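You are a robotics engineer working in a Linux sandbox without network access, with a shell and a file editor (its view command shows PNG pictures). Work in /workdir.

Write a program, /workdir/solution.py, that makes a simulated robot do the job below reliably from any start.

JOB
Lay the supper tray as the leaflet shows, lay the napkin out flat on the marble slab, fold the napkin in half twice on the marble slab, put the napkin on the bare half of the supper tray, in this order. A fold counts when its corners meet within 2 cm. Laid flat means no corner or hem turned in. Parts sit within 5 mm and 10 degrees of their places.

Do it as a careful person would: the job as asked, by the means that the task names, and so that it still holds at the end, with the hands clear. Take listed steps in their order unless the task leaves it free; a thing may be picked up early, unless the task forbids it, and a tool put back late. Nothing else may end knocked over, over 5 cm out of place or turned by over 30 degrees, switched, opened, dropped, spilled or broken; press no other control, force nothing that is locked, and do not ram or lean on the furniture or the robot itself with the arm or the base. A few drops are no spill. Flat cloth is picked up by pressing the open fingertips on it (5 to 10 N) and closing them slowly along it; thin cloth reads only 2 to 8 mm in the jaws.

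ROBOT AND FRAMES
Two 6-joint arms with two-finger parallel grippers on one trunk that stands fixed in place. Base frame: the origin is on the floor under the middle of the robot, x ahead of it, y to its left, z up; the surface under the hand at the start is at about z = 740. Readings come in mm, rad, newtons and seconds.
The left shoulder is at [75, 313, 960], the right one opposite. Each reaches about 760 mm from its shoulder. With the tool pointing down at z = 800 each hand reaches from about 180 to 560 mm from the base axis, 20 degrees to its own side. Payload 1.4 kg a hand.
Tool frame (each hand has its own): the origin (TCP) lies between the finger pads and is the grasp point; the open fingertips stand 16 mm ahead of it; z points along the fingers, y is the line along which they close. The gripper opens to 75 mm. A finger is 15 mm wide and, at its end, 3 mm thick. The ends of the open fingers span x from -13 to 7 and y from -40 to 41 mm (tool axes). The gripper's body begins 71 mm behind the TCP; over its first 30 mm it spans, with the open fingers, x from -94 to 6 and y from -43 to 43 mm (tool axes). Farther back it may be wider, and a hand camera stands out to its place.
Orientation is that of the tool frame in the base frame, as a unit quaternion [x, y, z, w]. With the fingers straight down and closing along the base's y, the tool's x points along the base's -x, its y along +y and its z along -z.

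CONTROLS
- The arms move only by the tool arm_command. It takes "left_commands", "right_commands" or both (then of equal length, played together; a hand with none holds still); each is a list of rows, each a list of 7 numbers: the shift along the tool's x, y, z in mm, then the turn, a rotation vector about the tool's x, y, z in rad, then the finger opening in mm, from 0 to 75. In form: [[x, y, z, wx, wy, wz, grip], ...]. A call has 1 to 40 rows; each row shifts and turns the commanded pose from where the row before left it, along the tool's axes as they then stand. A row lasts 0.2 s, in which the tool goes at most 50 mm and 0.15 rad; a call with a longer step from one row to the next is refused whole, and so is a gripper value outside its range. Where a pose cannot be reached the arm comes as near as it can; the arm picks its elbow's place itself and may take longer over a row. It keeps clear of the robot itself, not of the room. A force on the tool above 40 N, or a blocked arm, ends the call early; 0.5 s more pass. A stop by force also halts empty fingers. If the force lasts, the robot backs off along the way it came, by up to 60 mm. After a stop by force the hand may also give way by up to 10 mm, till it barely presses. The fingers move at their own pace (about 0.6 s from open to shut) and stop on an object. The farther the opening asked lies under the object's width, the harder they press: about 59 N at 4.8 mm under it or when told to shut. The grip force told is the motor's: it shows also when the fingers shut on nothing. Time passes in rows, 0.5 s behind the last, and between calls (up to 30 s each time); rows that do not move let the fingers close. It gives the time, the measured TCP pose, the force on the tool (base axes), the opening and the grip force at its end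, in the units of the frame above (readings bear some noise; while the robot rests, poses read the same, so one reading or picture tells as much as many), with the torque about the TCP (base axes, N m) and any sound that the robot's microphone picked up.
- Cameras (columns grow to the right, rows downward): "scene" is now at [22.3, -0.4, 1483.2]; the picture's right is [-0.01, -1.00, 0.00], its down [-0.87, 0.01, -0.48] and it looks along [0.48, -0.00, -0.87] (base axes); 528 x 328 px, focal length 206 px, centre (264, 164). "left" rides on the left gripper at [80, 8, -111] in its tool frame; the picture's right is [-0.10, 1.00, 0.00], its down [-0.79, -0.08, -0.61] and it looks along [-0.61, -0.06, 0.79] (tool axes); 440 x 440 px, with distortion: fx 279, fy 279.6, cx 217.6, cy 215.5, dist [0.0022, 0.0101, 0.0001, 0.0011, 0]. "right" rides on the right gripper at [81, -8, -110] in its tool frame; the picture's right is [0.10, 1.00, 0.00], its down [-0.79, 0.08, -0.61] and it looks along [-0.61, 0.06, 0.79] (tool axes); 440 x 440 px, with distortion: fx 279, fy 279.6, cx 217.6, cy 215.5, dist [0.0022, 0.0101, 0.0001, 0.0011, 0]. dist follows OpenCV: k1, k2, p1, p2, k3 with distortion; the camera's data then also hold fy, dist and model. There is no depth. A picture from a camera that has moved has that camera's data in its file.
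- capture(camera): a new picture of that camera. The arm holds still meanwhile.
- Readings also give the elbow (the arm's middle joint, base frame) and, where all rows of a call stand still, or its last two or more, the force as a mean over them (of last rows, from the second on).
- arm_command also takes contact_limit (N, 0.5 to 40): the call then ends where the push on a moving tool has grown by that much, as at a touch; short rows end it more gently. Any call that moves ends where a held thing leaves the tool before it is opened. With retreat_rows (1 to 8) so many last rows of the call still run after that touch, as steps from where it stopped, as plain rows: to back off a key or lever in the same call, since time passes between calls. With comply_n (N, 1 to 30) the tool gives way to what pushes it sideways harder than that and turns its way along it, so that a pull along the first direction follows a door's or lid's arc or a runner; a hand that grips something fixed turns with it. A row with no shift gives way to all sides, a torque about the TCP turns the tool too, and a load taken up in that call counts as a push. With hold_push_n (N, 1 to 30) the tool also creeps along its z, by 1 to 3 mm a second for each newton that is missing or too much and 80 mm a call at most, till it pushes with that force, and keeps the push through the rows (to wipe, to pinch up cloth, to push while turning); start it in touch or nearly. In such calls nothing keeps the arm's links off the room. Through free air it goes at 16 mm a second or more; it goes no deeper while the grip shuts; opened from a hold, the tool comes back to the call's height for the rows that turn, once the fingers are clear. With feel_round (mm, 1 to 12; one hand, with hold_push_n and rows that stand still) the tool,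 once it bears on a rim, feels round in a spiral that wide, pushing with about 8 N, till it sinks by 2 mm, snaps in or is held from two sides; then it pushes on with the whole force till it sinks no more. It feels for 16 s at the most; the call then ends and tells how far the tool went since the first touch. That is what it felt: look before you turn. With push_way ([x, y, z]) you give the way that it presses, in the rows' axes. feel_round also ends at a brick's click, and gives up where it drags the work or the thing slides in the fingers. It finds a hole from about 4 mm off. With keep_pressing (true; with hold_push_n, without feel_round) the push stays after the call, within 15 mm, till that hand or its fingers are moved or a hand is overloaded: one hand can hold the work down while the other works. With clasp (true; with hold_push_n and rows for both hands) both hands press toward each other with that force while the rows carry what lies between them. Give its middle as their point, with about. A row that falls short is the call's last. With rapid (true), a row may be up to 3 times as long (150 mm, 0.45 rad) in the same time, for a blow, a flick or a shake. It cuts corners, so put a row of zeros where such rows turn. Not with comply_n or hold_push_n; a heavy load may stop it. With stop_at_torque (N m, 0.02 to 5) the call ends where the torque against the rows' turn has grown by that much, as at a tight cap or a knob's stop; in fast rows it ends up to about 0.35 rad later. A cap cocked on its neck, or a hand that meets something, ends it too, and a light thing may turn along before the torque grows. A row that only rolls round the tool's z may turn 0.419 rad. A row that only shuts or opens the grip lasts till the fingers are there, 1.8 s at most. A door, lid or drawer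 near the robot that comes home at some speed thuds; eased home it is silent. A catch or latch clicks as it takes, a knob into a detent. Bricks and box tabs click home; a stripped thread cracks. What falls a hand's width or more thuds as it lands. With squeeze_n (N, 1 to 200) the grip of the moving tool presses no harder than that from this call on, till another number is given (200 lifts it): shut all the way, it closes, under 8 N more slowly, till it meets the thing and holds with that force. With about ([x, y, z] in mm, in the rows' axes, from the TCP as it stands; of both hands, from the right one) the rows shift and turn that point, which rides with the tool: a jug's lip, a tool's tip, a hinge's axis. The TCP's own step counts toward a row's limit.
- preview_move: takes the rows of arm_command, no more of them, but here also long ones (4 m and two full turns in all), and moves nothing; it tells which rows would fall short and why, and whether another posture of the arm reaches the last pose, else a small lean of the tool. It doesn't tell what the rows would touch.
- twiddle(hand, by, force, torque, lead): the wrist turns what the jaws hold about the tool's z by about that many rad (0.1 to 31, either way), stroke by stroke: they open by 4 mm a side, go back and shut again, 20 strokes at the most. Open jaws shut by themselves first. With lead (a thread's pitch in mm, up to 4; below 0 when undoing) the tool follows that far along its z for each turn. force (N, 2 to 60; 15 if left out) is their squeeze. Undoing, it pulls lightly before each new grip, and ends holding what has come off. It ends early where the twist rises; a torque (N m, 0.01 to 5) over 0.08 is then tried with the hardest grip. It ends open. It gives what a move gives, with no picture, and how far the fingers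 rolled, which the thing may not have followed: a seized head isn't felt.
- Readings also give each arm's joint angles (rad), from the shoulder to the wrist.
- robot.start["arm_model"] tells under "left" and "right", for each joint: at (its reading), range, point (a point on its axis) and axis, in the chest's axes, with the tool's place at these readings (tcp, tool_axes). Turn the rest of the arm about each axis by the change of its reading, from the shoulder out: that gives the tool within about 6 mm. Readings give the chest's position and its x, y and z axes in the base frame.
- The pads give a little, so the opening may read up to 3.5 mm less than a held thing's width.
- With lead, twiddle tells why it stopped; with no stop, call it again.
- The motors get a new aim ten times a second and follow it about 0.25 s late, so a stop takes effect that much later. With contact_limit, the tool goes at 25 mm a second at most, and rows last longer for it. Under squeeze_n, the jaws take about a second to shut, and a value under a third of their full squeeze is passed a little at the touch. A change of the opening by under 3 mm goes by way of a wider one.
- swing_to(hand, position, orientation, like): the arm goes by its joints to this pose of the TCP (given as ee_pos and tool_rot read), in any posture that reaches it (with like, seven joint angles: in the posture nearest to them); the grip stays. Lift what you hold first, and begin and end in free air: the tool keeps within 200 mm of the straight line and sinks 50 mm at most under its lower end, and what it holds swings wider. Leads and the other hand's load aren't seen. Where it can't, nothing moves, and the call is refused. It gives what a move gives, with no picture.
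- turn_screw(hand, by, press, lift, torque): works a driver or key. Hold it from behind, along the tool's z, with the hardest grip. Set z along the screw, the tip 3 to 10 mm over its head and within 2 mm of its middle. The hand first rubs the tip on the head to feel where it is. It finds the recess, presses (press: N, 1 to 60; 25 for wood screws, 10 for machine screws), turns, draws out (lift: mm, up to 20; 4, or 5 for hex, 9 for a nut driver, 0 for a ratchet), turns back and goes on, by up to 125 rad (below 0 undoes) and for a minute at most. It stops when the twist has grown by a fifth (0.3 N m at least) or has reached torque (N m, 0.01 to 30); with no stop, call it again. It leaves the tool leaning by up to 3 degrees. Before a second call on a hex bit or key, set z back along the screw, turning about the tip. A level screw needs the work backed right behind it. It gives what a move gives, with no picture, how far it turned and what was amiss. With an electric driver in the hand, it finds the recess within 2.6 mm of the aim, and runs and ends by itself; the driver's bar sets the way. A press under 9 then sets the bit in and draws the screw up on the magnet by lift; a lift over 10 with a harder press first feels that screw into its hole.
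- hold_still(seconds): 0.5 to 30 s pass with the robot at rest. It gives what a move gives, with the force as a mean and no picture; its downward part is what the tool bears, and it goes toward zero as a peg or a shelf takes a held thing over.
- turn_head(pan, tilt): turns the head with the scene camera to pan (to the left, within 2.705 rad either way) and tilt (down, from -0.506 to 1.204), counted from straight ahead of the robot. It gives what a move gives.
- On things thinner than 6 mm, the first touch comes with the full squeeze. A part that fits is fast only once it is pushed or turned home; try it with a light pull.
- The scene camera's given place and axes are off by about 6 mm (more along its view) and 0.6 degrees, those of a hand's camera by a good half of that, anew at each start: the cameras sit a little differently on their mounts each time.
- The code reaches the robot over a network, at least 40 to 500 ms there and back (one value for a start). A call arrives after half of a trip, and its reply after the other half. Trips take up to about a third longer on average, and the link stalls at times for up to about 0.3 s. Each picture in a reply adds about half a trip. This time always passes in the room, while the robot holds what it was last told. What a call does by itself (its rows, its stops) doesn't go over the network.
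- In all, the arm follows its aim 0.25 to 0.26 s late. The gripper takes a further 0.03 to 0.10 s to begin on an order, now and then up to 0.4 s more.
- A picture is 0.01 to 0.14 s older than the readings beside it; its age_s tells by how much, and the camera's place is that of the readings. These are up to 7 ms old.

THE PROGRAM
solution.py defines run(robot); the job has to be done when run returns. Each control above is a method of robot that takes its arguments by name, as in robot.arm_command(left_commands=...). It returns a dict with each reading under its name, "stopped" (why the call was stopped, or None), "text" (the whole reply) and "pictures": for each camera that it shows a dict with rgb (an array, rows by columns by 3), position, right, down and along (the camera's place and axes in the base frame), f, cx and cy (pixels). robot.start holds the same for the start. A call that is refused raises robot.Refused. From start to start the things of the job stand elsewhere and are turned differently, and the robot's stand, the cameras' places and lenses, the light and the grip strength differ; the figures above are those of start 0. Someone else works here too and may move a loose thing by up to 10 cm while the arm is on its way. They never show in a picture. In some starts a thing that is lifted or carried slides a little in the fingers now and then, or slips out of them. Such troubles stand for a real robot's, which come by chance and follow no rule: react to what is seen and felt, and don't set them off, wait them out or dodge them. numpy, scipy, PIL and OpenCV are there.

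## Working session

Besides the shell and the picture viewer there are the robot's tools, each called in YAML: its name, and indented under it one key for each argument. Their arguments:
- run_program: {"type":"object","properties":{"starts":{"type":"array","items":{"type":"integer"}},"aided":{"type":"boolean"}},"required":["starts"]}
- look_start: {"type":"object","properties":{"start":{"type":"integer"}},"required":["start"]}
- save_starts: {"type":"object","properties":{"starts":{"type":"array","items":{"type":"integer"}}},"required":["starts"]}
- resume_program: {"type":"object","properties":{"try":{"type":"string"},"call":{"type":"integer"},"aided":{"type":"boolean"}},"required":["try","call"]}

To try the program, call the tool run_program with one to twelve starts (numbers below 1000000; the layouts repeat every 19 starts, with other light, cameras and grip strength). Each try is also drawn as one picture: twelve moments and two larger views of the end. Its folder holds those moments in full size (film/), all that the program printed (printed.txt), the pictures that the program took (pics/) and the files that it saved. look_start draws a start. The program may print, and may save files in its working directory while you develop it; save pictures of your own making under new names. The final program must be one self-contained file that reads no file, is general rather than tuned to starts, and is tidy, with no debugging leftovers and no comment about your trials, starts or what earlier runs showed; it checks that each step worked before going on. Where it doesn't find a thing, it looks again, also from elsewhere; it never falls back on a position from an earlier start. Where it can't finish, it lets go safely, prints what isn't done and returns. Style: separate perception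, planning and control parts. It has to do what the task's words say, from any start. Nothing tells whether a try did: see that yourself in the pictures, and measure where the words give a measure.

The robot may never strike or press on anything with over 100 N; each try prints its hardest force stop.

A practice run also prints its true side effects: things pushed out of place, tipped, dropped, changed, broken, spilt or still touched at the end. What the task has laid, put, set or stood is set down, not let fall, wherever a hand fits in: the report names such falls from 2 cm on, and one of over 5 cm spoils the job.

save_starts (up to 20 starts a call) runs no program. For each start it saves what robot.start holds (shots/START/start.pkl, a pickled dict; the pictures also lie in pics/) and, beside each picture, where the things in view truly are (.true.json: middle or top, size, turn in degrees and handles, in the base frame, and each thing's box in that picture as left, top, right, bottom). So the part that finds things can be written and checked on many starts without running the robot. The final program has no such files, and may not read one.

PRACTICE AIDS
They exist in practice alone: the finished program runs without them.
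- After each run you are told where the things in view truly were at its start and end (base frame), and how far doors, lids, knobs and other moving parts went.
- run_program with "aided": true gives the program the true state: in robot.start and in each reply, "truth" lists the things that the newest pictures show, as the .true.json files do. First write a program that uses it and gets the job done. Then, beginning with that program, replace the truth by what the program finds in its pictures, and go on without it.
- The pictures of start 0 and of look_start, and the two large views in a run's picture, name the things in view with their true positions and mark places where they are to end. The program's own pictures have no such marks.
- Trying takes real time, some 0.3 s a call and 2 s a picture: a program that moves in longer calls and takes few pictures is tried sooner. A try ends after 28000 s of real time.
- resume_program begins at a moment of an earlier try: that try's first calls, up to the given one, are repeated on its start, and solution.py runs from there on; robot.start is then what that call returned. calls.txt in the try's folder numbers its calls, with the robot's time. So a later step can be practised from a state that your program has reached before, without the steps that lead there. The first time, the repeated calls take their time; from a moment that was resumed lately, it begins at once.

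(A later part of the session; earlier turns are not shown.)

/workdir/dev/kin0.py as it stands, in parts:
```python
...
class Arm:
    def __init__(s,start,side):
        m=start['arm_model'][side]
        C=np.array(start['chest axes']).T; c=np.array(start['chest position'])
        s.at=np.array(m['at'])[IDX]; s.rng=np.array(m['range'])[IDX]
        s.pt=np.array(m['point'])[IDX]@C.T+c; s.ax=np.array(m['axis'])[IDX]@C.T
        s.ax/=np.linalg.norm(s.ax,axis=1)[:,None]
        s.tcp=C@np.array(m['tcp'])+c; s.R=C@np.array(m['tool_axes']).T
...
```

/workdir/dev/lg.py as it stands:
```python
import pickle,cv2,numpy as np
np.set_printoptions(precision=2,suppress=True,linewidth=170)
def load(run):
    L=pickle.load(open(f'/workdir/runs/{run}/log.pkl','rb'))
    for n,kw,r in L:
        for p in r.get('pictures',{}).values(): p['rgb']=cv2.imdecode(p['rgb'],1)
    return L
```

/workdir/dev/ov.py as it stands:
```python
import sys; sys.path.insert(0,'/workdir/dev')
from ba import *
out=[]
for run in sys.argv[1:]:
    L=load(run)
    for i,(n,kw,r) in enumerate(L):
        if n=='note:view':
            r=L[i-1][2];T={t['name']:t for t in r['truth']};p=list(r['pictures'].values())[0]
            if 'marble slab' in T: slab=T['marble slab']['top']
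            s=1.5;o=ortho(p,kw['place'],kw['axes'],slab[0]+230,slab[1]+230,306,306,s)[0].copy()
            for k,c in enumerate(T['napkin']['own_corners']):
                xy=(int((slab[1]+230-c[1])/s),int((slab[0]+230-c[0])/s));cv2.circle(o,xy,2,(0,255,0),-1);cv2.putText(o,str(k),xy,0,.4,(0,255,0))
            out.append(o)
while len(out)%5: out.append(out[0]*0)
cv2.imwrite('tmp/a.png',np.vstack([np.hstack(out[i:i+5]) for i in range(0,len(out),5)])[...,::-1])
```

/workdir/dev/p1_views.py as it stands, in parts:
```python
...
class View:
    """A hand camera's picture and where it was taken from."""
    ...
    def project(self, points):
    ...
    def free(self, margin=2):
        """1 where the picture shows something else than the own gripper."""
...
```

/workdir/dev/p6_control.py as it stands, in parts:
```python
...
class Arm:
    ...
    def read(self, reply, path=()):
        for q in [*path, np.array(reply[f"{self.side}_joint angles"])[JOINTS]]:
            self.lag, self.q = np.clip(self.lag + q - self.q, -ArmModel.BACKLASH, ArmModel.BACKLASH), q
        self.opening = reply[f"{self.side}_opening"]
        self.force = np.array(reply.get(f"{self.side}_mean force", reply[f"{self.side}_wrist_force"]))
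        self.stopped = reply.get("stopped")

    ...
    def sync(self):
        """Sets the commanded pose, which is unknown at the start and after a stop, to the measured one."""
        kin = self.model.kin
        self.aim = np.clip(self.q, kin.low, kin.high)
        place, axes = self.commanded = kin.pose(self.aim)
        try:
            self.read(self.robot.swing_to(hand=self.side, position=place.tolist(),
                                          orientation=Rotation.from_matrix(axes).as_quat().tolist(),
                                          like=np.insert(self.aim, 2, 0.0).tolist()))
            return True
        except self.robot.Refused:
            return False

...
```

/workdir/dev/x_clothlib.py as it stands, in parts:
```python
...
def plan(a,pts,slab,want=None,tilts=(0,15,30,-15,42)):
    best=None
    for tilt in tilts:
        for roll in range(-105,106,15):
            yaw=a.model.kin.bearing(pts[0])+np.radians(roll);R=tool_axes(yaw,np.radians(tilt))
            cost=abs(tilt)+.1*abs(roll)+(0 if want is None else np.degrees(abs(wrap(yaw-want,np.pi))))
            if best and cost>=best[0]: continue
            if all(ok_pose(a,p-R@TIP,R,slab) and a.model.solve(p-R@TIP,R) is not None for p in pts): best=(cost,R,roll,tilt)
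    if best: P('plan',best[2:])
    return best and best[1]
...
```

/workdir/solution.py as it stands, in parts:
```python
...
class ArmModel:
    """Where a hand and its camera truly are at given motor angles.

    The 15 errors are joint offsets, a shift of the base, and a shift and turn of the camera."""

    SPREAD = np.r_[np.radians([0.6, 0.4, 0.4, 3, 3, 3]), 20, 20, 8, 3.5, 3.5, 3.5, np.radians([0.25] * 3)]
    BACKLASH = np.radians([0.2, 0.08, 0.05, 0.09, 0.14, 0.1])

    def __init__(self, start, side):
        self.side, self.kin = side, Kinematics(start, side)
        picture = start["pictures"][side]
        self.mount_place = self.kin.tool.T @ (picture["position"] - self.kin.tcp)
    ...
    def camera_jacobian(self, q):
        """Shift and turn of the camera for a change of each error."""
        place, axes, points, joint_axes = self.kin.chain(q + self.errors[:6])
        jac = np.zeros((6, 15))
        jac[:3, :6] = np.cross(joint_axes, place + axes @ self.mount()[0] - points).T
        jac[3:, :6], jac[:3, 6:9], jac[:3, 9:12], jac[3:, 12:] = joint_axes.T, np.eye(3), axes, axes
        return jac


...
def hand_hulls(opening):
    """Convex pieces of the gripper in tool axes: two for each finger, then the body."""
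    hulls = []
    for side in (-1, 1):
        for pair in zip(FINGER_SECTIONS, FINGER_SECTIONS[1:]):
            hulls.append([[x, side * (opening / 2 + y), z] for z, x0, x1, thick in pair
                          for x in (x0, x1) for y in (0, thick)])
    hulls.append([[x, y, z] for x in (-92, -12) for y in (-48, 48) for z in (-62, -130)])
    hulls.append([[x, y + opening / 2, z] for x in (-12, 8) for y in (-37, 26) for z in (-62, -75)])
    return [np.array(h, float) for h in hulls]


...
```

run_program:
  starts: [10,3]
  aided: true

```text
start 10: the program ran to its end; ended at 195 s after 128 calls; force stops 0; side effects: none; picture: runs/008_start10/film.png
truly, at the start (base frame, mm): pudding cup middle [523.0, 489.0, 767.0], turned -138.0 degrees; cream bottle middle [343.0, 545.0, 790.0], turned 62.0 degrees; cinnamon shaker middle [371.0, 628.0, 769.0], turned -80.0 degrees; pudding spoon middle [264.0, 494.0, 765.0], turned -99.0 degrees; napkin middle [332.0, 213.0, 758.0], its own corners [[353.0, 291.0, 741.0], [363.0, 166.0, 741.0], [297.0, 111.0, 741.0], [220.0, 259.0, 741.0]], 32% lying open; marble slab top [365.0, 230.0, 740.0], turned -90.0 degrees; bare half of the supper tray top [286.0, -100.0, 748.0], turned -90.0 degrees; supper tray middle [350.0, -100.0, 752.0], turned -90.0 degrees; serving board middle [357.0, 475.0, 750.0], turned -99.0 degrees
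truly, at the end (base frame, mm): pudding cup middle [523.0, 489.0, 767.0], turned -138.0 degrees; cream bottle middle [343.0, 545.0, 790.0], turned 62.0 degrees; cinnamon shaker middle [371.0, 628.0, 769.0], turned -80.0 degrees; pudding spoon middle [264.0, 494.0, 765.0], turned -99.0 degrees; napkin middle [305.0, 112.0, 752.0], its own corners [[230.0, 165.0, 741.0], [312.0, 218.0, 741.0], [220.0, 7.0, 746.0], [355.0, 162.0, 756.0]], 26% lying open; marble slab top [365.0, 230.0, 740.0], turned -90.0 degrees; supper tray middle [355.0, -107.0, 752.0], turned -90.0 degrees; serving board middle [357.0, 475.0, 750.0], turned -99.0 degrees
truly, parts that move: left lid clip turns from 0 (shut) to 70 (open) degrees: 70 at the start, 70 to 70 on the way, 70 at the end
real time 260 cpu 5

start 3: the program ran to its end; ended at 222 s after 112 calls; force stops 0; side effects: none; picture: runs/008_start3/film.png
truly, at the start (base frame, mm): pudding cup middle [571.0, 608.0, 767.0], turned 56.0 degrees; cream bottle middle [408.0, 746.0, 759.0], turned -171.0 degrees; cinnamon shaker middle [337.0, 726.0, 755.0], turned 12.0 degrees; pudding spoon middle [305.0, 595.0, 765.0], turned -79.0 degrees; napkin middle [382.0, 313.0, 758.0], its own corners [[403.0, 391.0, 741.0], [413.0, 266.0, 741.0], [347.0, 211.0, 741.0], [270.0, 359.0, 741.0]], 32% lying open; marble slab top [415.0, 330.0, 740.0], turned -90.0 degrees; bare half of the supper tray top [336.0, 0.0, 748.0], turned -90.0 degrees; supper tray middle [400.0, 0.0, 752.0], turned -90.0 degrees; serving board middle [399.0, 609.0, 750.0], turned -79.0 degrees
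truly, at the end (base frame, mm): pudding cup middle [571.0, 608.0, 767.0], turned 56.0 degrees; cinnamon shaker middle [337.0, 726.0, 755.0], turned 12.0 degrees; pudding spoon middle [305.0, 595.0, 765.0], turned -79.0 degrees; napkin middle [291.0, 197.0, 755.0], its own corners [[341.0, 218.0, 741.0], [291.0, 196.0, 758.0], [244.0, 194.0, 741.0], [278.0, 274.0, 745.0]], 22% lying open; marble slab top [415.0, 330.0, 740.0], turned -90.0 degrees; bare half of the supper tray top [339.0, -16.0, 748.0], turned -87.0 degrees; coaster middle [325.0, -395.0, 743.0], turned -90.0 degrees; daisy pitcher middle [475.0, -398.0, 800.0], turned -90.0 degrees; supper tray middle [403.0, -13.0, 752.0], turned -87.0 degrees; serving board middle [399.0, 609.0, 750.0], turned -79.0 degrees
truly, parts that move: left lid clip turns from 0 (shut) to 70 (open) degrees: 70 at the start, 70 to 70 on the way, 70 at the end
real time 373 cpu 5
```

```bash
cd /workdir; for d in $(ls -dt runs/* | head -2); do echo $d; tail -n +22 $d/out.txt | sed 's/array//g'; done; python3 dev/ov.py $(ls -t runs | head -2)
```

```text
runs/008_start3
39 plan (-15, 30)
40 short [348.3 212.2 854.9] None
43 pressed [2.7 3.5 3.5] [1.1 1.4 2.7]
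44 shut 2.0 [-1.8 -3.5  2.3]
44 plan (-60, 0)
45 short [277.  351.9 856. ] stopped in row 4 (left hand): the arm was blocked (arm near the other arm); the commanded pose is now the measured one
49 pressed [-11.9 -29.7 185.9] [ 1.  -0.1  0.8]
51 shut 0.0 [-1.1 -0.2 -0.5]
52 carry stopped [None, None]
52 carried [0.0, 2.0] [([ 0. ,  1. , -0.5]), ([-2.1,  1.4,  0.9])]
55 carried [0.0, 2.0] [([0.1, 1.6, 1.3]), ([-1.4, -3.5,  0.3])]
57 carried [0.0, 2.0] [([-4.8, -2.3, -0.7]), ([4.4, 2.3, 6.2])]
58 gap right 1 3
58 gap right 1 4
58 gap right 1 5
59 carried [30.0, 30.0] [([ 0.9, -0.1, -0.8]), ([3.5, 2.2, 7.8])]
62 nap [ -34.  -59.    1.   57. -214.   19. -140. -187.    7.  -48. -171.    1.] {'top_z': 776.0, 'lies_open': 0.35}
62 plan (-15, 15)
65 pressed [-2.3  2.5  2.7] [-1.  -1.8  4.6]
66 shut 1.6 [-1.5 -2.2  4. ]
66 plan (-15, 0)
67 short [382.7 143.6 856. ] stopped in row 4 (left hand): the arm was blocked (arm near the other arm); the commanded pose is now the measured one
71 pressed [-77.9 135.  203.7] [0.  0.6 1.2]
73 shut 0.0 [-0.8  0.1 -0.5]
74 carried [0.0, 1.6] [([-3.7, -1.9, -0.4]), ([ 6.9,  5.5, 25.7])]
75 carried [0.0, 1.6] [([0.9, 2.2, 0.6]), ([-4.5, -4. , 18.9])]
77 carried [0.0, 1.6] [([-4.3, -2.1, -0.6]), ([ 3.2, 10.8, 23.9])]
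78 gap right 1 3
78 gap right 1 4
78 gap right 1 5
79 carried [30.0, 30.4] [([ 1.1,  0. , -0.5]), ([ 1.3,  7.3, 21.6])]
82 nap [  76. -161.    1.   12. -176.    1. -177. -195.    1.   58.  -90.    1.] {'top_z': 800.0, 'lies_open': 0.35}
82 plan (0, 15)
85 pressed [ 0.7  9.4 11.4] [-0.2 -0.7  0.4]
86 shut 0.0 [-0.2  0.1  0.8]
86 plan (-30, 0)
89 pressed [-0.7  0.4 -0.7] [0.  0.1 5.5]
90 shut 2.0 [-1.4 -0.1  3.7]
91 carried [2.0, 0.0] [([-3. , -1.9,  1.4]), ([ 2.4, 10.8, 19.4])]
93 gap right 1 4
93 gap right 1 5
94 carried [29.6, 30.0] [([ 0.7, -1.7, -6.1]), ([-1.9,  4.9, 10.3])]
97 nap [  -7.  -89.    1.  -10. -100.    1. -185. -160.    1.   16.  -16.    1.] {'top_z': 789.0, 'lies_open': 0.33}
97 plan (-75, 0)
100 pressed [-2.5  1.5 -1.5] [-1.8  0.1  9.8]
101 shut 2.4 [-2.   0.3  8.3]
102 carried [2.4] [([ 0.3,  1.2, -2. ])]
105 carried [2.4] [([-3.7,  3.5, -0.5])]
107 carried [30.4] [([ 1.7, -0.1, -0.7])]
109 nap [ -74. -112.    1. -124. -134.   18. -171. -136.    1. -137.  -56.    5.] {'top_z': 786.0, 'lies_open': 0.22}
112 nap [ -74. -112.    1. -124. -134.   18. -171. -136.    1. -137.  -56.    5.] {'top_z': 786.0, 'lies_open': 0.22}
runs/008_start10
39 plan (-15, 15)
40 short [301.1 115.1 856. ] None
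44 pressed [ 23.6 -40.9 115.4] [0.7 0.8 0.4]
46 shut 0.0 [-0.1  0.2  0.1]
46 plan (-45, -15)
47 short [228.6 248.  854.9] None
51 pressed [ 29.8 -37.3 203. ] [ 0.6 -0.2  0.7]
53 shut 0.0 [ 0.2 -0.1  0.4]
54 carry stopped [None, None]
54 carried [0.0, 0.0] [([ -4.4, -47. , 102.4]), ([-1.8,  1. , -0.4])]
56 carry stopped [None, None]
56 carried [0.0, 0.0] [([ 0.7,  0.3, -0.2]), ([-145.8,    9. ,  -88.4])]
57 gap left 0 1
57 gap left 0 2
57 gap left 0 3
59 carry stopped [None, None]
59 carried [0.0, 0.0] [([149. ,  -1.1, 141.4]), ([ 1.6, -0.7, -0.8])]
61 gap right 1 3
61 gap right 1 4
61 gap right 1 5
62 carried [30.1, 30.1] [([151.5,  -3.3, 139.6]), ([-0.8, -1. , -7.3])]
64 short [265, np.float64(210.0), 990] None
65 nap [ -12.   61.    1.   -2.  -64.    1.  -68. -119.    1. -145.   29.    1.] {'top_z': 800.0, 'lies_open': 0.32}
65 plan (-15, 15)
68 pressed [-1.8  1.2  1.2] [-1.7 -0.5  5.2]
69 shut 2.2 [-0.2  0.4  3. ]
69 plan (-30, -15)
71 short [238.2 240.4 854.9] stopped in row 4 (left hand): the arm was blocked (arm near the other arm); the commanded pose is now the measured one
74 pressed [105.6  14.7 191. ] [ 4.8 -0.8  1.7]
75 shut 0.0 [ 4.6 -0.8  1.3]
77 carry stopped [None, None]
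77 carried [0.0, 2.2] [([ 0., -1.,  0.]), ([-1.8,  1.3,  0.8])]
79 carried [0.0, 2.2] [([-3.6, -4.7,  5.7]), ([-3.8, -2.2,  0.3])]
82 carried [0.0, 2.2] [([-4.7,  2.6, -0.4]), ([-1.1, -7.5, -3. ])]
84 carried [30.1, 30.1] [([ 0.7,  0.9, -1.6]), ([ 1.6, -0.7, -7.7])]
87 nap [  11.  -69.    6.  106. -102.    3. -136. -207.   11.  105. -176.   11.] {'top_z': 775.0, 'lies_open': 0.27}
87 plan (0, 0)
90 pressed [-2.3 -2.3 16.3] [-1.4 -2.2 11.5]
91 shut 0.0 [-0.1 -0.8  4.8]
91 plan (-15, 15)
94 pressed [1.5 1.  2.5] [ 1.6 -0.4  3.3]
95 shut 0.0 [-0.1 -0.1  1.6]
96 carry stopped [None, None]
96 carried [0.0, 0.0] [([ 0.5,  1.6, -0.2]), ([-166.5,    1.6,   -4. ])]
98 gap right 1 3
98 gap right 1 4
98 gap right 1 5
100 carry stopped [None, None]
100 carried [30.1, 29.8] [([  3.8,  -3.4, -87. ]), ([ 1.4, -1.1, -0.3])]
102 short [ 323.1 -204.1  980. ] None
104 nap [-135.  -65.    1.  -53.  -12.    1. -145. -223.    6.  -10.  -68.   16.] {'top_z': 789.0, 'lies_open': 0.26}
104 plan (-105, 0)
105 short [235.9 148.4 856. ] stopped in row 4 (left hand): the arm was blocked (arm near the other arm); the commanded pose is now the measured one
109 pressed [ 26.9  52.5 155.3] [-0.6 -0.7 -0.5]
111 shut 0.0 [ 0.   0.2 -0.1]
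112 carry stopped [None]
112 carried [0.0] [([-0. , -0.3,  0. ])]
116 carry stopped [None]
116 carried [0.0] [([-0.2, -0.3, -0.6])]
118 gap left 1 5
119 carried [29.8] [([-0.5, -0.2, -2.4])]
121 nap [-135.  -65.    1.  -53.  -12.    1. -145. -223.    6.  -10.  -68.   16.] {'top_z': 789.0, 'lies_open': 0.26}
124 nap [-135.  -65.    1.  -53.  -12.    1. -145. -223.    6.  -10.  -68.   16.] {'top_z': 789.0, 'lies_open': 0.26}
```

View /workdir/tmp/a.png

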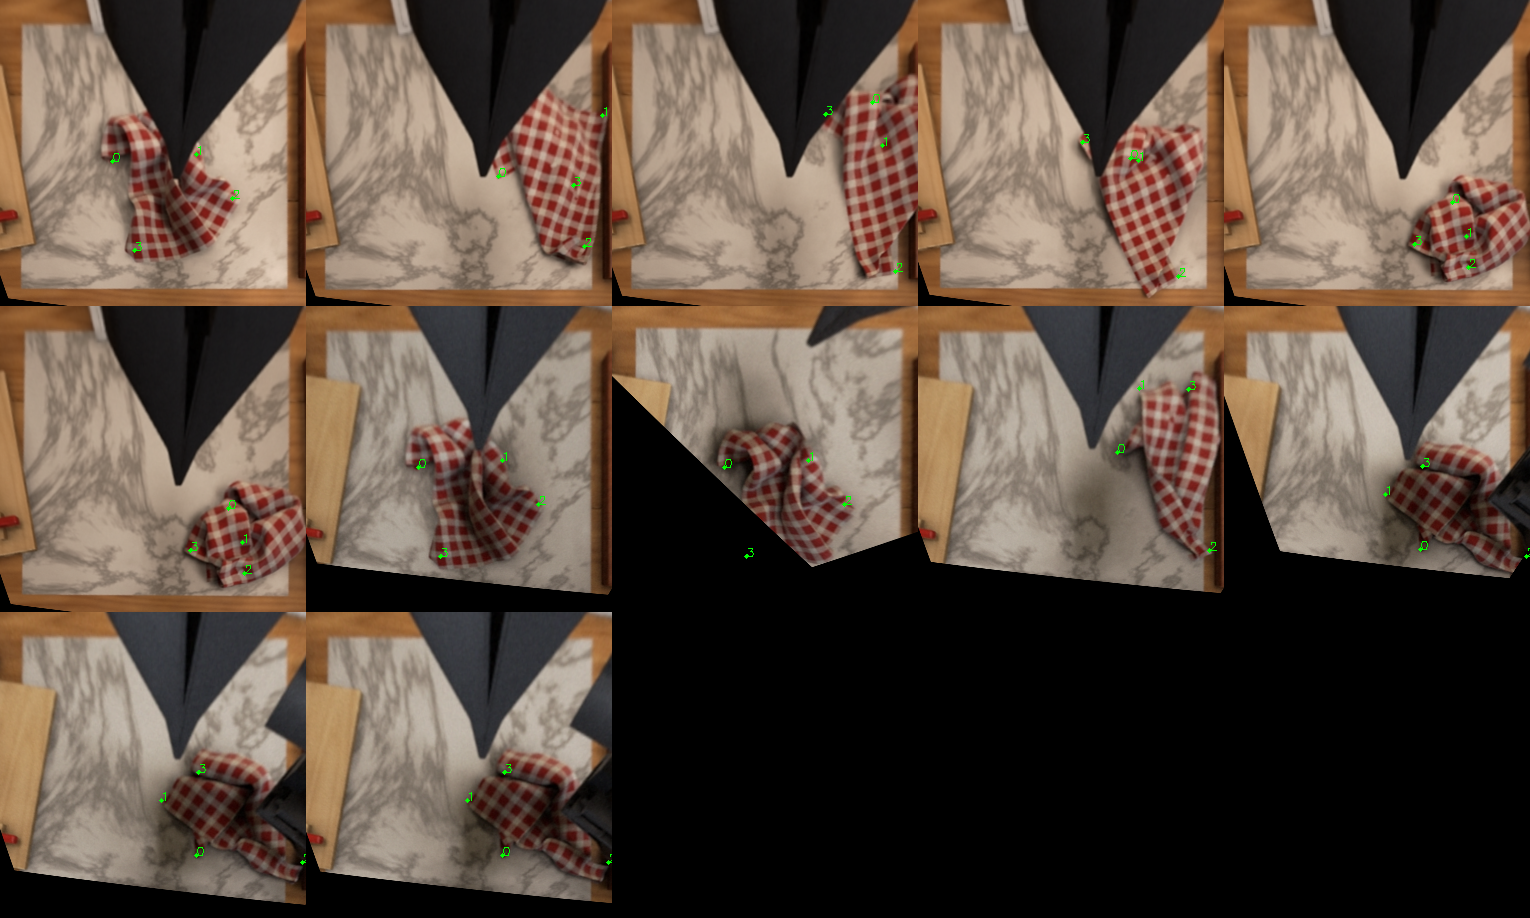

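```bash
cd /workdir && cat > dev/p0_geometry.py <<'E'
"""Lays the supper tray, then flattens the napkin, folds it twice and puts it on the tray.

Parts: geometry, perception, planning, control and the job. Lengths are in mm, angles in rad."""

import cv2
import numpy as np
from scipy import ndimage
from scipy.optimize import least_squares
from scipy.spatial.transform import Rotation

# ======================================================================================
# Geometry
# ======================================================================================

TABLE_Z = 740.0
JOINTS = [0, 1, 3, 4, 5, 6]          # the third of the seven readings is no joint
UP = np.array([0.0, 0.0, 1.0])


def norm(v):
    return np.linalg.norm(v, axis=-1)


def unit(v):
    return np.asarray(v, float) / np.maximum(norm(v), 1e-9)[..., None]


def turn(vector):
    """Rotation matrices of rotation vectors."""
    vector = np.asarray(vector, float)
    return Rotation.from_rotvec(vector.reshape(-1, 3)).as_matrix().reshape(vector.shape + (3,))


def turn_vector(matrix):
    return Rotation.from_matrix(matrix.reshape(-1, 3, 3)).as_rotvec().reshape(matrix.shape[:-1])


def about(axis, angle):
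    return turn(np.asarray(angle, float)[..., None] * axis)


def apply(matrix, vector):
    return (matrix @ np.asarray(vector, float)[..., None])[..., 0]


def wrap(angle, period=2 * np.pi):
    return (angle + period / 2) % period - period / 2


def heading(v):
    return np.arctan2(np.asarray(v)[..., 1], np.asarray(v)[..., 0])


def way(angle):
    return np.stack([np.cos(angle), np.sin(angle), np.zeros_like(angle)], -1)


def at_height(point, z):
    return np.stack(np.broadcast_arrays(np.asarray(point)[..., 0], np.asarray(point)[..., 1], z), -1).astype(float)


def combinations(*ranges):
    return [grid.ravel() for grid in np.meshgrid(*ranges, indexing="ij")]


def tool_axes(yaw, tilt=0.0):
    """Fingers down, the hand's back toward the heading yaw, the tips swung that way by tilt."""
    return about(UP, yaw) @ about([0, 1, 0], np.pi - np.asarray(tilt))


def camera_axes(picture):
    return turn(turn_vector(np.array([picture["right"], picture["down"], picture["along"]]).T))


class Kinematics:
    """One arm's joints, from the model that the robot gives. All methods take arrays of poses too."""

    MARGIN = 0.09
    LEVEL = np.array([0, 0, np.pi / 2, 0, np.pi / 2, 0])    # the posture with the tool pointing along x

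    def __init__(self, start, side):
        model = start["arm_model"][side]
        chest, origin = np.array(start["chest axes"]).T, np.array(start["chest position"])
        self.at = np.array(model["at"])[JOINTS]
        limits = np.array(model["range"])[JOINTS]
        self.low, self.high = limits[:, 0] + self.MARGIN, limits[:, 1] - self.MARGIN
        self.points = np.array(model["point"])[JOINTS] @ chest.T + origin
        self.axes = unit(np.array(model["axis"])[JOINTS] @ chest.T)
        self.tcp = chest @ model["tcp"] + origin
        self.tool = turn(turn_vector(chest @ np.array(model["tool_axes"]).T))
        self.base = self.points[0]
        self.level = self.chain(self.LEVEL)

    def chain(self, q):
        """The tool's place and axes, and each joint's point and axis."""
        steps = about(self.axes, q - self.at)
        rot, shift, points, axes = np.eye(3) + 0 * steps[..., 0, :, :], 0.0, [], []
        for joint, (point, axis) in enumerate(zip(self.points, self.axes)):
            points.append(rot @ point + shift)
            axes.append(rot @ axis)
            rot = rot @ steps[..., joint, :, :]
            shift = points[-1] - rot @ point
        return rot @ self.tcp + shift, rot @ self.tool, np.stack(points, -2), np.stack(axes, -2)

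    def pose(self, q):
        return self.chain(q)[:2]

    def bearing(self, point):
        return heading(np.asarray(point)[..., :2] - self.base[:2])

    def solve(self, place, axes):
        """Joint angles for a pose with the elbow up, whatever the joints' limits; NaN if it is too far."""
        tcp, tool, points, joint_axes = self.level
        wrist0 = at_height(points[4], points[5, 2])
        wrist = place + axes @ (tool.T @ (wrist0 - tcp))
        yaw = self.bearing(wrist) - self.bearing(wrist0)
        rest = about(UP, -yaw) @ axes @ tool.T
        pitch = np.arctan2(-rest[..., 2, 0], rest[..., 0, 0])
        swing = np.arcsin(np.clip(rest[..., 1, 0], -1, 1))
        roll = np.arctan2(-rest[..., 1, 2], rest[..., 1, 1])
        shoulder, elbow, bend, end0, end = [norm(p[..., :2] - self.base[:2]) - 1j * p[..., 2]
                                            for p in (*points[1:4], wrist0, wrist)]
        upper, fore = elbow - shoulder, bend - elbow
        span = end - (end0 - bend) * np.exp(1j * pitch) - shoulder
        with np.errstate(invalid="ignore"):
            lift = np.arccos((abs(upper) ** 2 + abs(span) ** 2 - abs(fore) ** 2) / (2 * abs(upper * span)))
        first = np.angle(span / upper) - lift
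        second = np.angle((span - upper * np.exp(1j * np.nan_to_num(first))) / fore)
        return self.LEVEL + np.stack([yaw * joint_axes[0, 2], wrap(first), wrap(second - first), wrap(pitch - second),
                                      swing * joint_axes[4, 2], roll * joint_axes[5, 0]], -1)


class ArmModel:
    """Where a hand and its camera truly are at given motor angles.

    The 15 errors are joint offsets, a shift of the base, and a shift and a turn of the camera."""

    SPREAD = np.r_[np.radians([0.6, 0.4, 0.4, 3, 3, 3]), 20, 20, 8, 3.5, 3.5, 3.5, np.radians([0.25] * 3)]
    BACKLASH = np.radians([0.2, 0.08, 0.05, 0.09, 0.14, 0.1])

    def __init__(self, start, side):
        self.side, self.kin = side, Kinematics(start, side)
        picture = start["pictures"][side]
        self.mount_place = self.kin.tool.T @ (picture["position"] - self.kin.tcp)
        self.mount_axes = self.kin.tool.T @ camera_axes(picture)
        self.errors = np.zeros(15)

    def pose(self, q):
        place, axes = self.kin.pose(q + self.errors[:6])
        return place + self.errors[6:9], axes

    def solve(self, place, axes):
        """Motor angles for true poses, and whether the arm can take them without being stretched out."""
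        q = self.kin.solve(place - self.errors[6:9], axes) - self.errors[:6]
        good = ((q > self.kin.low + 0.02) & (q < self.kin.high - 0.02)).all(-1) & (q[..., 2] > 0.45)
        return np.nan_to_num(q), good

    def mount(self):
        return self.mount_place + self.errors[9:12], turn(self.errors[12:]) @ self.mount_axes

    def camera(self, q):
        (place, axes), (offset, mount) = self.pose(q), self.mount()
        return place + axes @ offset, axes @ mount

    def camera_jacobian(self, q):
        """Shift and turn of the camera for a change of each error."""
        place, axes, points, joint_axes = self.kin.chain(q + self.errors[:6])
        jac = np.zeros((6, 15))
        jac[:3, :6] = np.cross(joint_axes, place + axes @ self.mount()[0] - points).T
        jac[3:, :6], jac[:3, 6:9], jac[:3, 9:12], jac[3:, 12:] = joint_axes.T, np.eye(3), axes, axes
        return jac

    def balls(self, q, opening):
        """Middles and radii of balls that fill the fingers, the hand and the arm, in this order."""
        place, axes, points, joint_axes = self.kin.chain(q + self.errors[:6])
        hand = hand_balls(opening, self.mount_place[1])
        shoulder, elbow, bend, wrist = np.moveaxis(points[..., 1:5, :], -2, 0)
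        outward = joint_axes[..., 4, :] * self.kin.level[3][4, 2]
        links = [(wrist + 15 * outward, 42), (bend, 42)]
        links += [(bend + (elbow - bend) * t, 48) for t in (0.25, 0.5, 0.75, 1)]
        links += [(elbow + (shoulder - elbow) * t, 42) for t in (0.2, 0.4, 0.6, 0.8, 1)]
        links += [(points[..., 0, :], 45)]
        middles = np.concatenate([place[..., None, :] + hand[:, :3] @ np.swapaxes(axes, -1, -2),
                                  np.stack([link[0] for link in links], -2)], -2)
        return middles + self.errors[6:9], np.r_[hand[:, 3], [link[1] for link in links]]


FINGERTIP = np.array([6.5, 1.7, 15.5])      # the shut +y finger's end as the hand's camera sees it
TIPS = np.array([2.0, 0.0, 16.0])           # the point between the fingertips
FINGER_SECTIONS = [(16, -3, 7, 2.5), (-16, -26, 8, 6.5), (-53, -70, 8, 23), (-70, -90, 8, 25)]  # z, x from, x to, thickness
FINGER_BALLS, HAND_BALLS, UPPER_ARM_BALLS = slice(0, 30), slice(0, 45), slice(-6, None)


def hand_balls(opening, camera_y):
    """Rows of x, y, z and radius in tool axes."""
    finger = [(4.5, 13.5, 2.5), (-1, 13.5, 2.5), (4, 4, 3), (-8, 4, 3), (4, -7, 3.5), (-15, -7, 3.5), (3, -19, 4.5),
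              (-10, -19, 4.5), (-24, -19, 4.5), (0, -35, 8), (-18, -35, 8), (-37, -35, 8), (-4, -58, 13), (-40, -58, 13),
              (-74, -60, 13)]
    balls = [(x, side * (opening / 2 + r - 0.7), z, r) for x, z, r in finger for side in (-1, 1)]
    balls += [(x, y, -76, 15) for x in (-10, -44, -78) for y in (-34, 0, 34)]
    balls += [(-44, 0, -105, 34), (-44, 0, -135, 33), (-44, 0, -166, 35), (10, 0, -120, 10), (45, 0, -120, 10),
              (88, camera_y, -120, 21)]
    return np.array(balls, float)


def hand_hulls(opening):
    """Convex pieces of the gripper in tool axes: two for each finger, then the body."""
    hulls = []
    for side in (-1, 1):
        for pair in zip(FINGER_SECTIONS, FINGER_SECTIONS[1:]):
            hulls.append([[x, side * (opening / 2 + y), z] for z, x0, x1, thick in pair
                          for x in (x0, x1) for y in (0, thick)])
    hulls.append([[x, y, z] for x in (-92, -12) for y in (-48, 48) for z in (-62, -100)])
    hulls.append([[x, y + opening / 2, z] for x in (-12, 8) for y in (-37, 26) for z in (-62, -75)])
    return [np.array(h, float) for h in hulls]
E
cat > tmp/t.py <<'E'
import sys,time; sys.path.insert(0,'/workdir/dev')
from lg import *
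exec(open('/workdir/dev/p0_geometry.py').read());exec(open('/workdir/dev/p1_views.py').read())
for run in ('008_start10','008_start3','004_start12','004_start0'):
    L=load(run);st=L[0][2];M={s:ArmModel(st,s) for s in('left','right')};c=0
    for n,kw,r in L:
        why=(r.get('stopped') or '')+''.join(str(v) for k,v in r.items() if 'reach' in k)
        if why and 'joint' not in why and c<6:
            c+=1
            B=[M[s].balls(np.array(r[s+'_joint angles'])[JOINTS],r[s+'_opening']) for s in M]
            d=norm(B[0][0][:,None]-B[1][0])-B[0][1][:,None]-B[1][1]
            e=norm(B[0][0][HAND_BALLS,None]-B[0][0][UPPER_ARM_BALLS])-B[0][1][HAND_BALLS,None]-B[0][1][UPPER_ARM_BALLS]
            print(run,why[:90],d.min().round(),np.array(np.unravel_index(d.argmin(),d.shape)),e.min().round(),B[0][0][44].round())
for s,m in M.items():
    q=np.random.uniform(m.kin.low,m.kin.high,(2000,6))*.5+.5*np.array([0,.5,1.5,.7,1.5,0]);p,R=m.pose(q);t=time.time();q2,g=m.solve(p,R);print(time.time()-t,g.mean(),np.percentile(np.abs(q2-q)[g],99),norm(m.pose(q2)[0]-p)[g].max())
L=load('006_start11');st=L[0][2];M={s:ArmModel(st,s) for s in('left','right')};out=[]
for n,kw,r in L:
    if n=='note:models':
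        for s in M: M[s].errors=kw[s]['errors']
    if 'left_ee_pos' in r: last=r
    if n=='capture' and kw['camera']=='right': out.append((r,last))
ims=[]
for r,last in out[-2:]:
    v=View(r['pictures']['right'],M['right'],np.array(last['right_joint angles'])[JOINTS],last['right_opening'])
    im=np.uint8(255*(v.rgb/255)**.55);cs,_=cv2.findContours(1-v.free(0),0,1);cv2.drawContours(im,cs,-1,(255,0,0));im=cv2.resize(im,None,fx=2,fy=2)
    c,rad=M['left'].balls(np.array(last['left_joint angles'])[JOINTS],75)
    for a,b in zip(c,rad): cv2.circle(im,tuple(np.int32(v.project(a)*2+.5)),int(2*279*b/((a-v.place)@v.axes[:,2])),(0,255,0))
    cv2.polylines(im,[np.int32(2*v.project(np.array([[150,100,893],[150,480,893],[150,480,813],[150,100,813.]])))],0,(255,255,0))
    ims.append(im[:720])
cv2.imwrite('tmp/a.png',np.hstack(ims)[...,::-1])
E
rm tmp/a.png; python3 tmp/t.py
```

```text
008_start10 row 13 (row 13: the arm would meet the other arm; short by 16.0 mm and 0.017 rad) 4.0 [36 45] 64.0 [ 185.  219. 1116.]
008_start10 row 1 (row 1: the arm would meet the other arm; short by 32.0 mm and 0.017 rad) 4.0 [36 45] 64.0 [ 185.  219. 1116.]
008_start10 row 1 (row 1: the arm would meet the other arm; short by 19.0 mm and 0.017 rad) 3.0 [36 45] 64.0 [ 185.  219. 1116.]
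008_start10 row 3 (row 3: the arm would meet the other arm; short by 9.0 mm and 0.07 rad) 3.0 [36 45] 57.0 [ 186.  231. 1094.]
008_start10 row 1 (row 1: the arm would meet the other arm; short by 17.0 mm and 0.07 rad) 3.0 [45 45] 56.0 [ 185.  233. 1091.]
008_start10 row 1 (row 1: the arm would meet the other arm; short by 7.0 mm and 0.035 rad) 2.0 [45 45] 56.0 [ 185.  234. 1089.]
008_start3 row 17 (row 17: the arm would meet the other arm; short by 20.0 mm and 0.035 rad) 7.0 [36 45] 49.0 [ 185.  322. 1117.]
008_start3 stopped in row 4 (left hand): the arm was blocked (arm near the other arm); the commanded  11.0 [28 45] 61.0 [ 194.  351. 1072.]
008_start3 row 1 (row 1: the arm would meet the other arm; short by 25.0 mm and 0.07 rad) 11.0 [28 45] 61.0 [ 194.  352. 1072.]
008_start3 row 1 (row 1: the arm would meet the other arm; short by 10.0 mm and 0.035 rad) 10.0 [28 45] 61.0 [ 194.  352. 1070.]
008_start3 row 1 (row 1: the arm would meet the other arm; short by 20.0 mm and 0.087 rad)row 1 (row  11.0 [36 45] 64.0 [ 195.  357. 1064.]
008_start3 stopped in row 4 (left hand): the arm was blocked (arm near the other arm); the commanded  16.0 [ 6 45] 67.0 [ 226.  312. 1095.]
004_start12 row 8 (row 8: the arm would meet the robot's body; short by 7.0 mm and 0.0 rad) 433.0 [36 25] 11.0 [143. 319. 984.]
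004_start12 row 1 (row 1: the arm would meet the robot's body; short by 10.0 mm and 0.122 rad) 434.0 [36 25] 11.0 [144. 318. 983.]
004_start12 row 2 (row 2: the arm would meet the robot's body; short by 9.0 mm and 0.035 rad) 454.0 [36 53] 34.0 [ 166.  379. 1051.]
004_start0 row 9 (row 9: the arm would meet the robot's body; short by 33.0 mm and 0.105 rad) 507.0 [48 50] 5.0 [ 115.  297. 1023.]
0.0012319087982177734 0.9985 0.0010469239926216647 0.17869079308253394
0.001203775405883789 0.9975 0.0007177067619625129 0.11856939266526925
```

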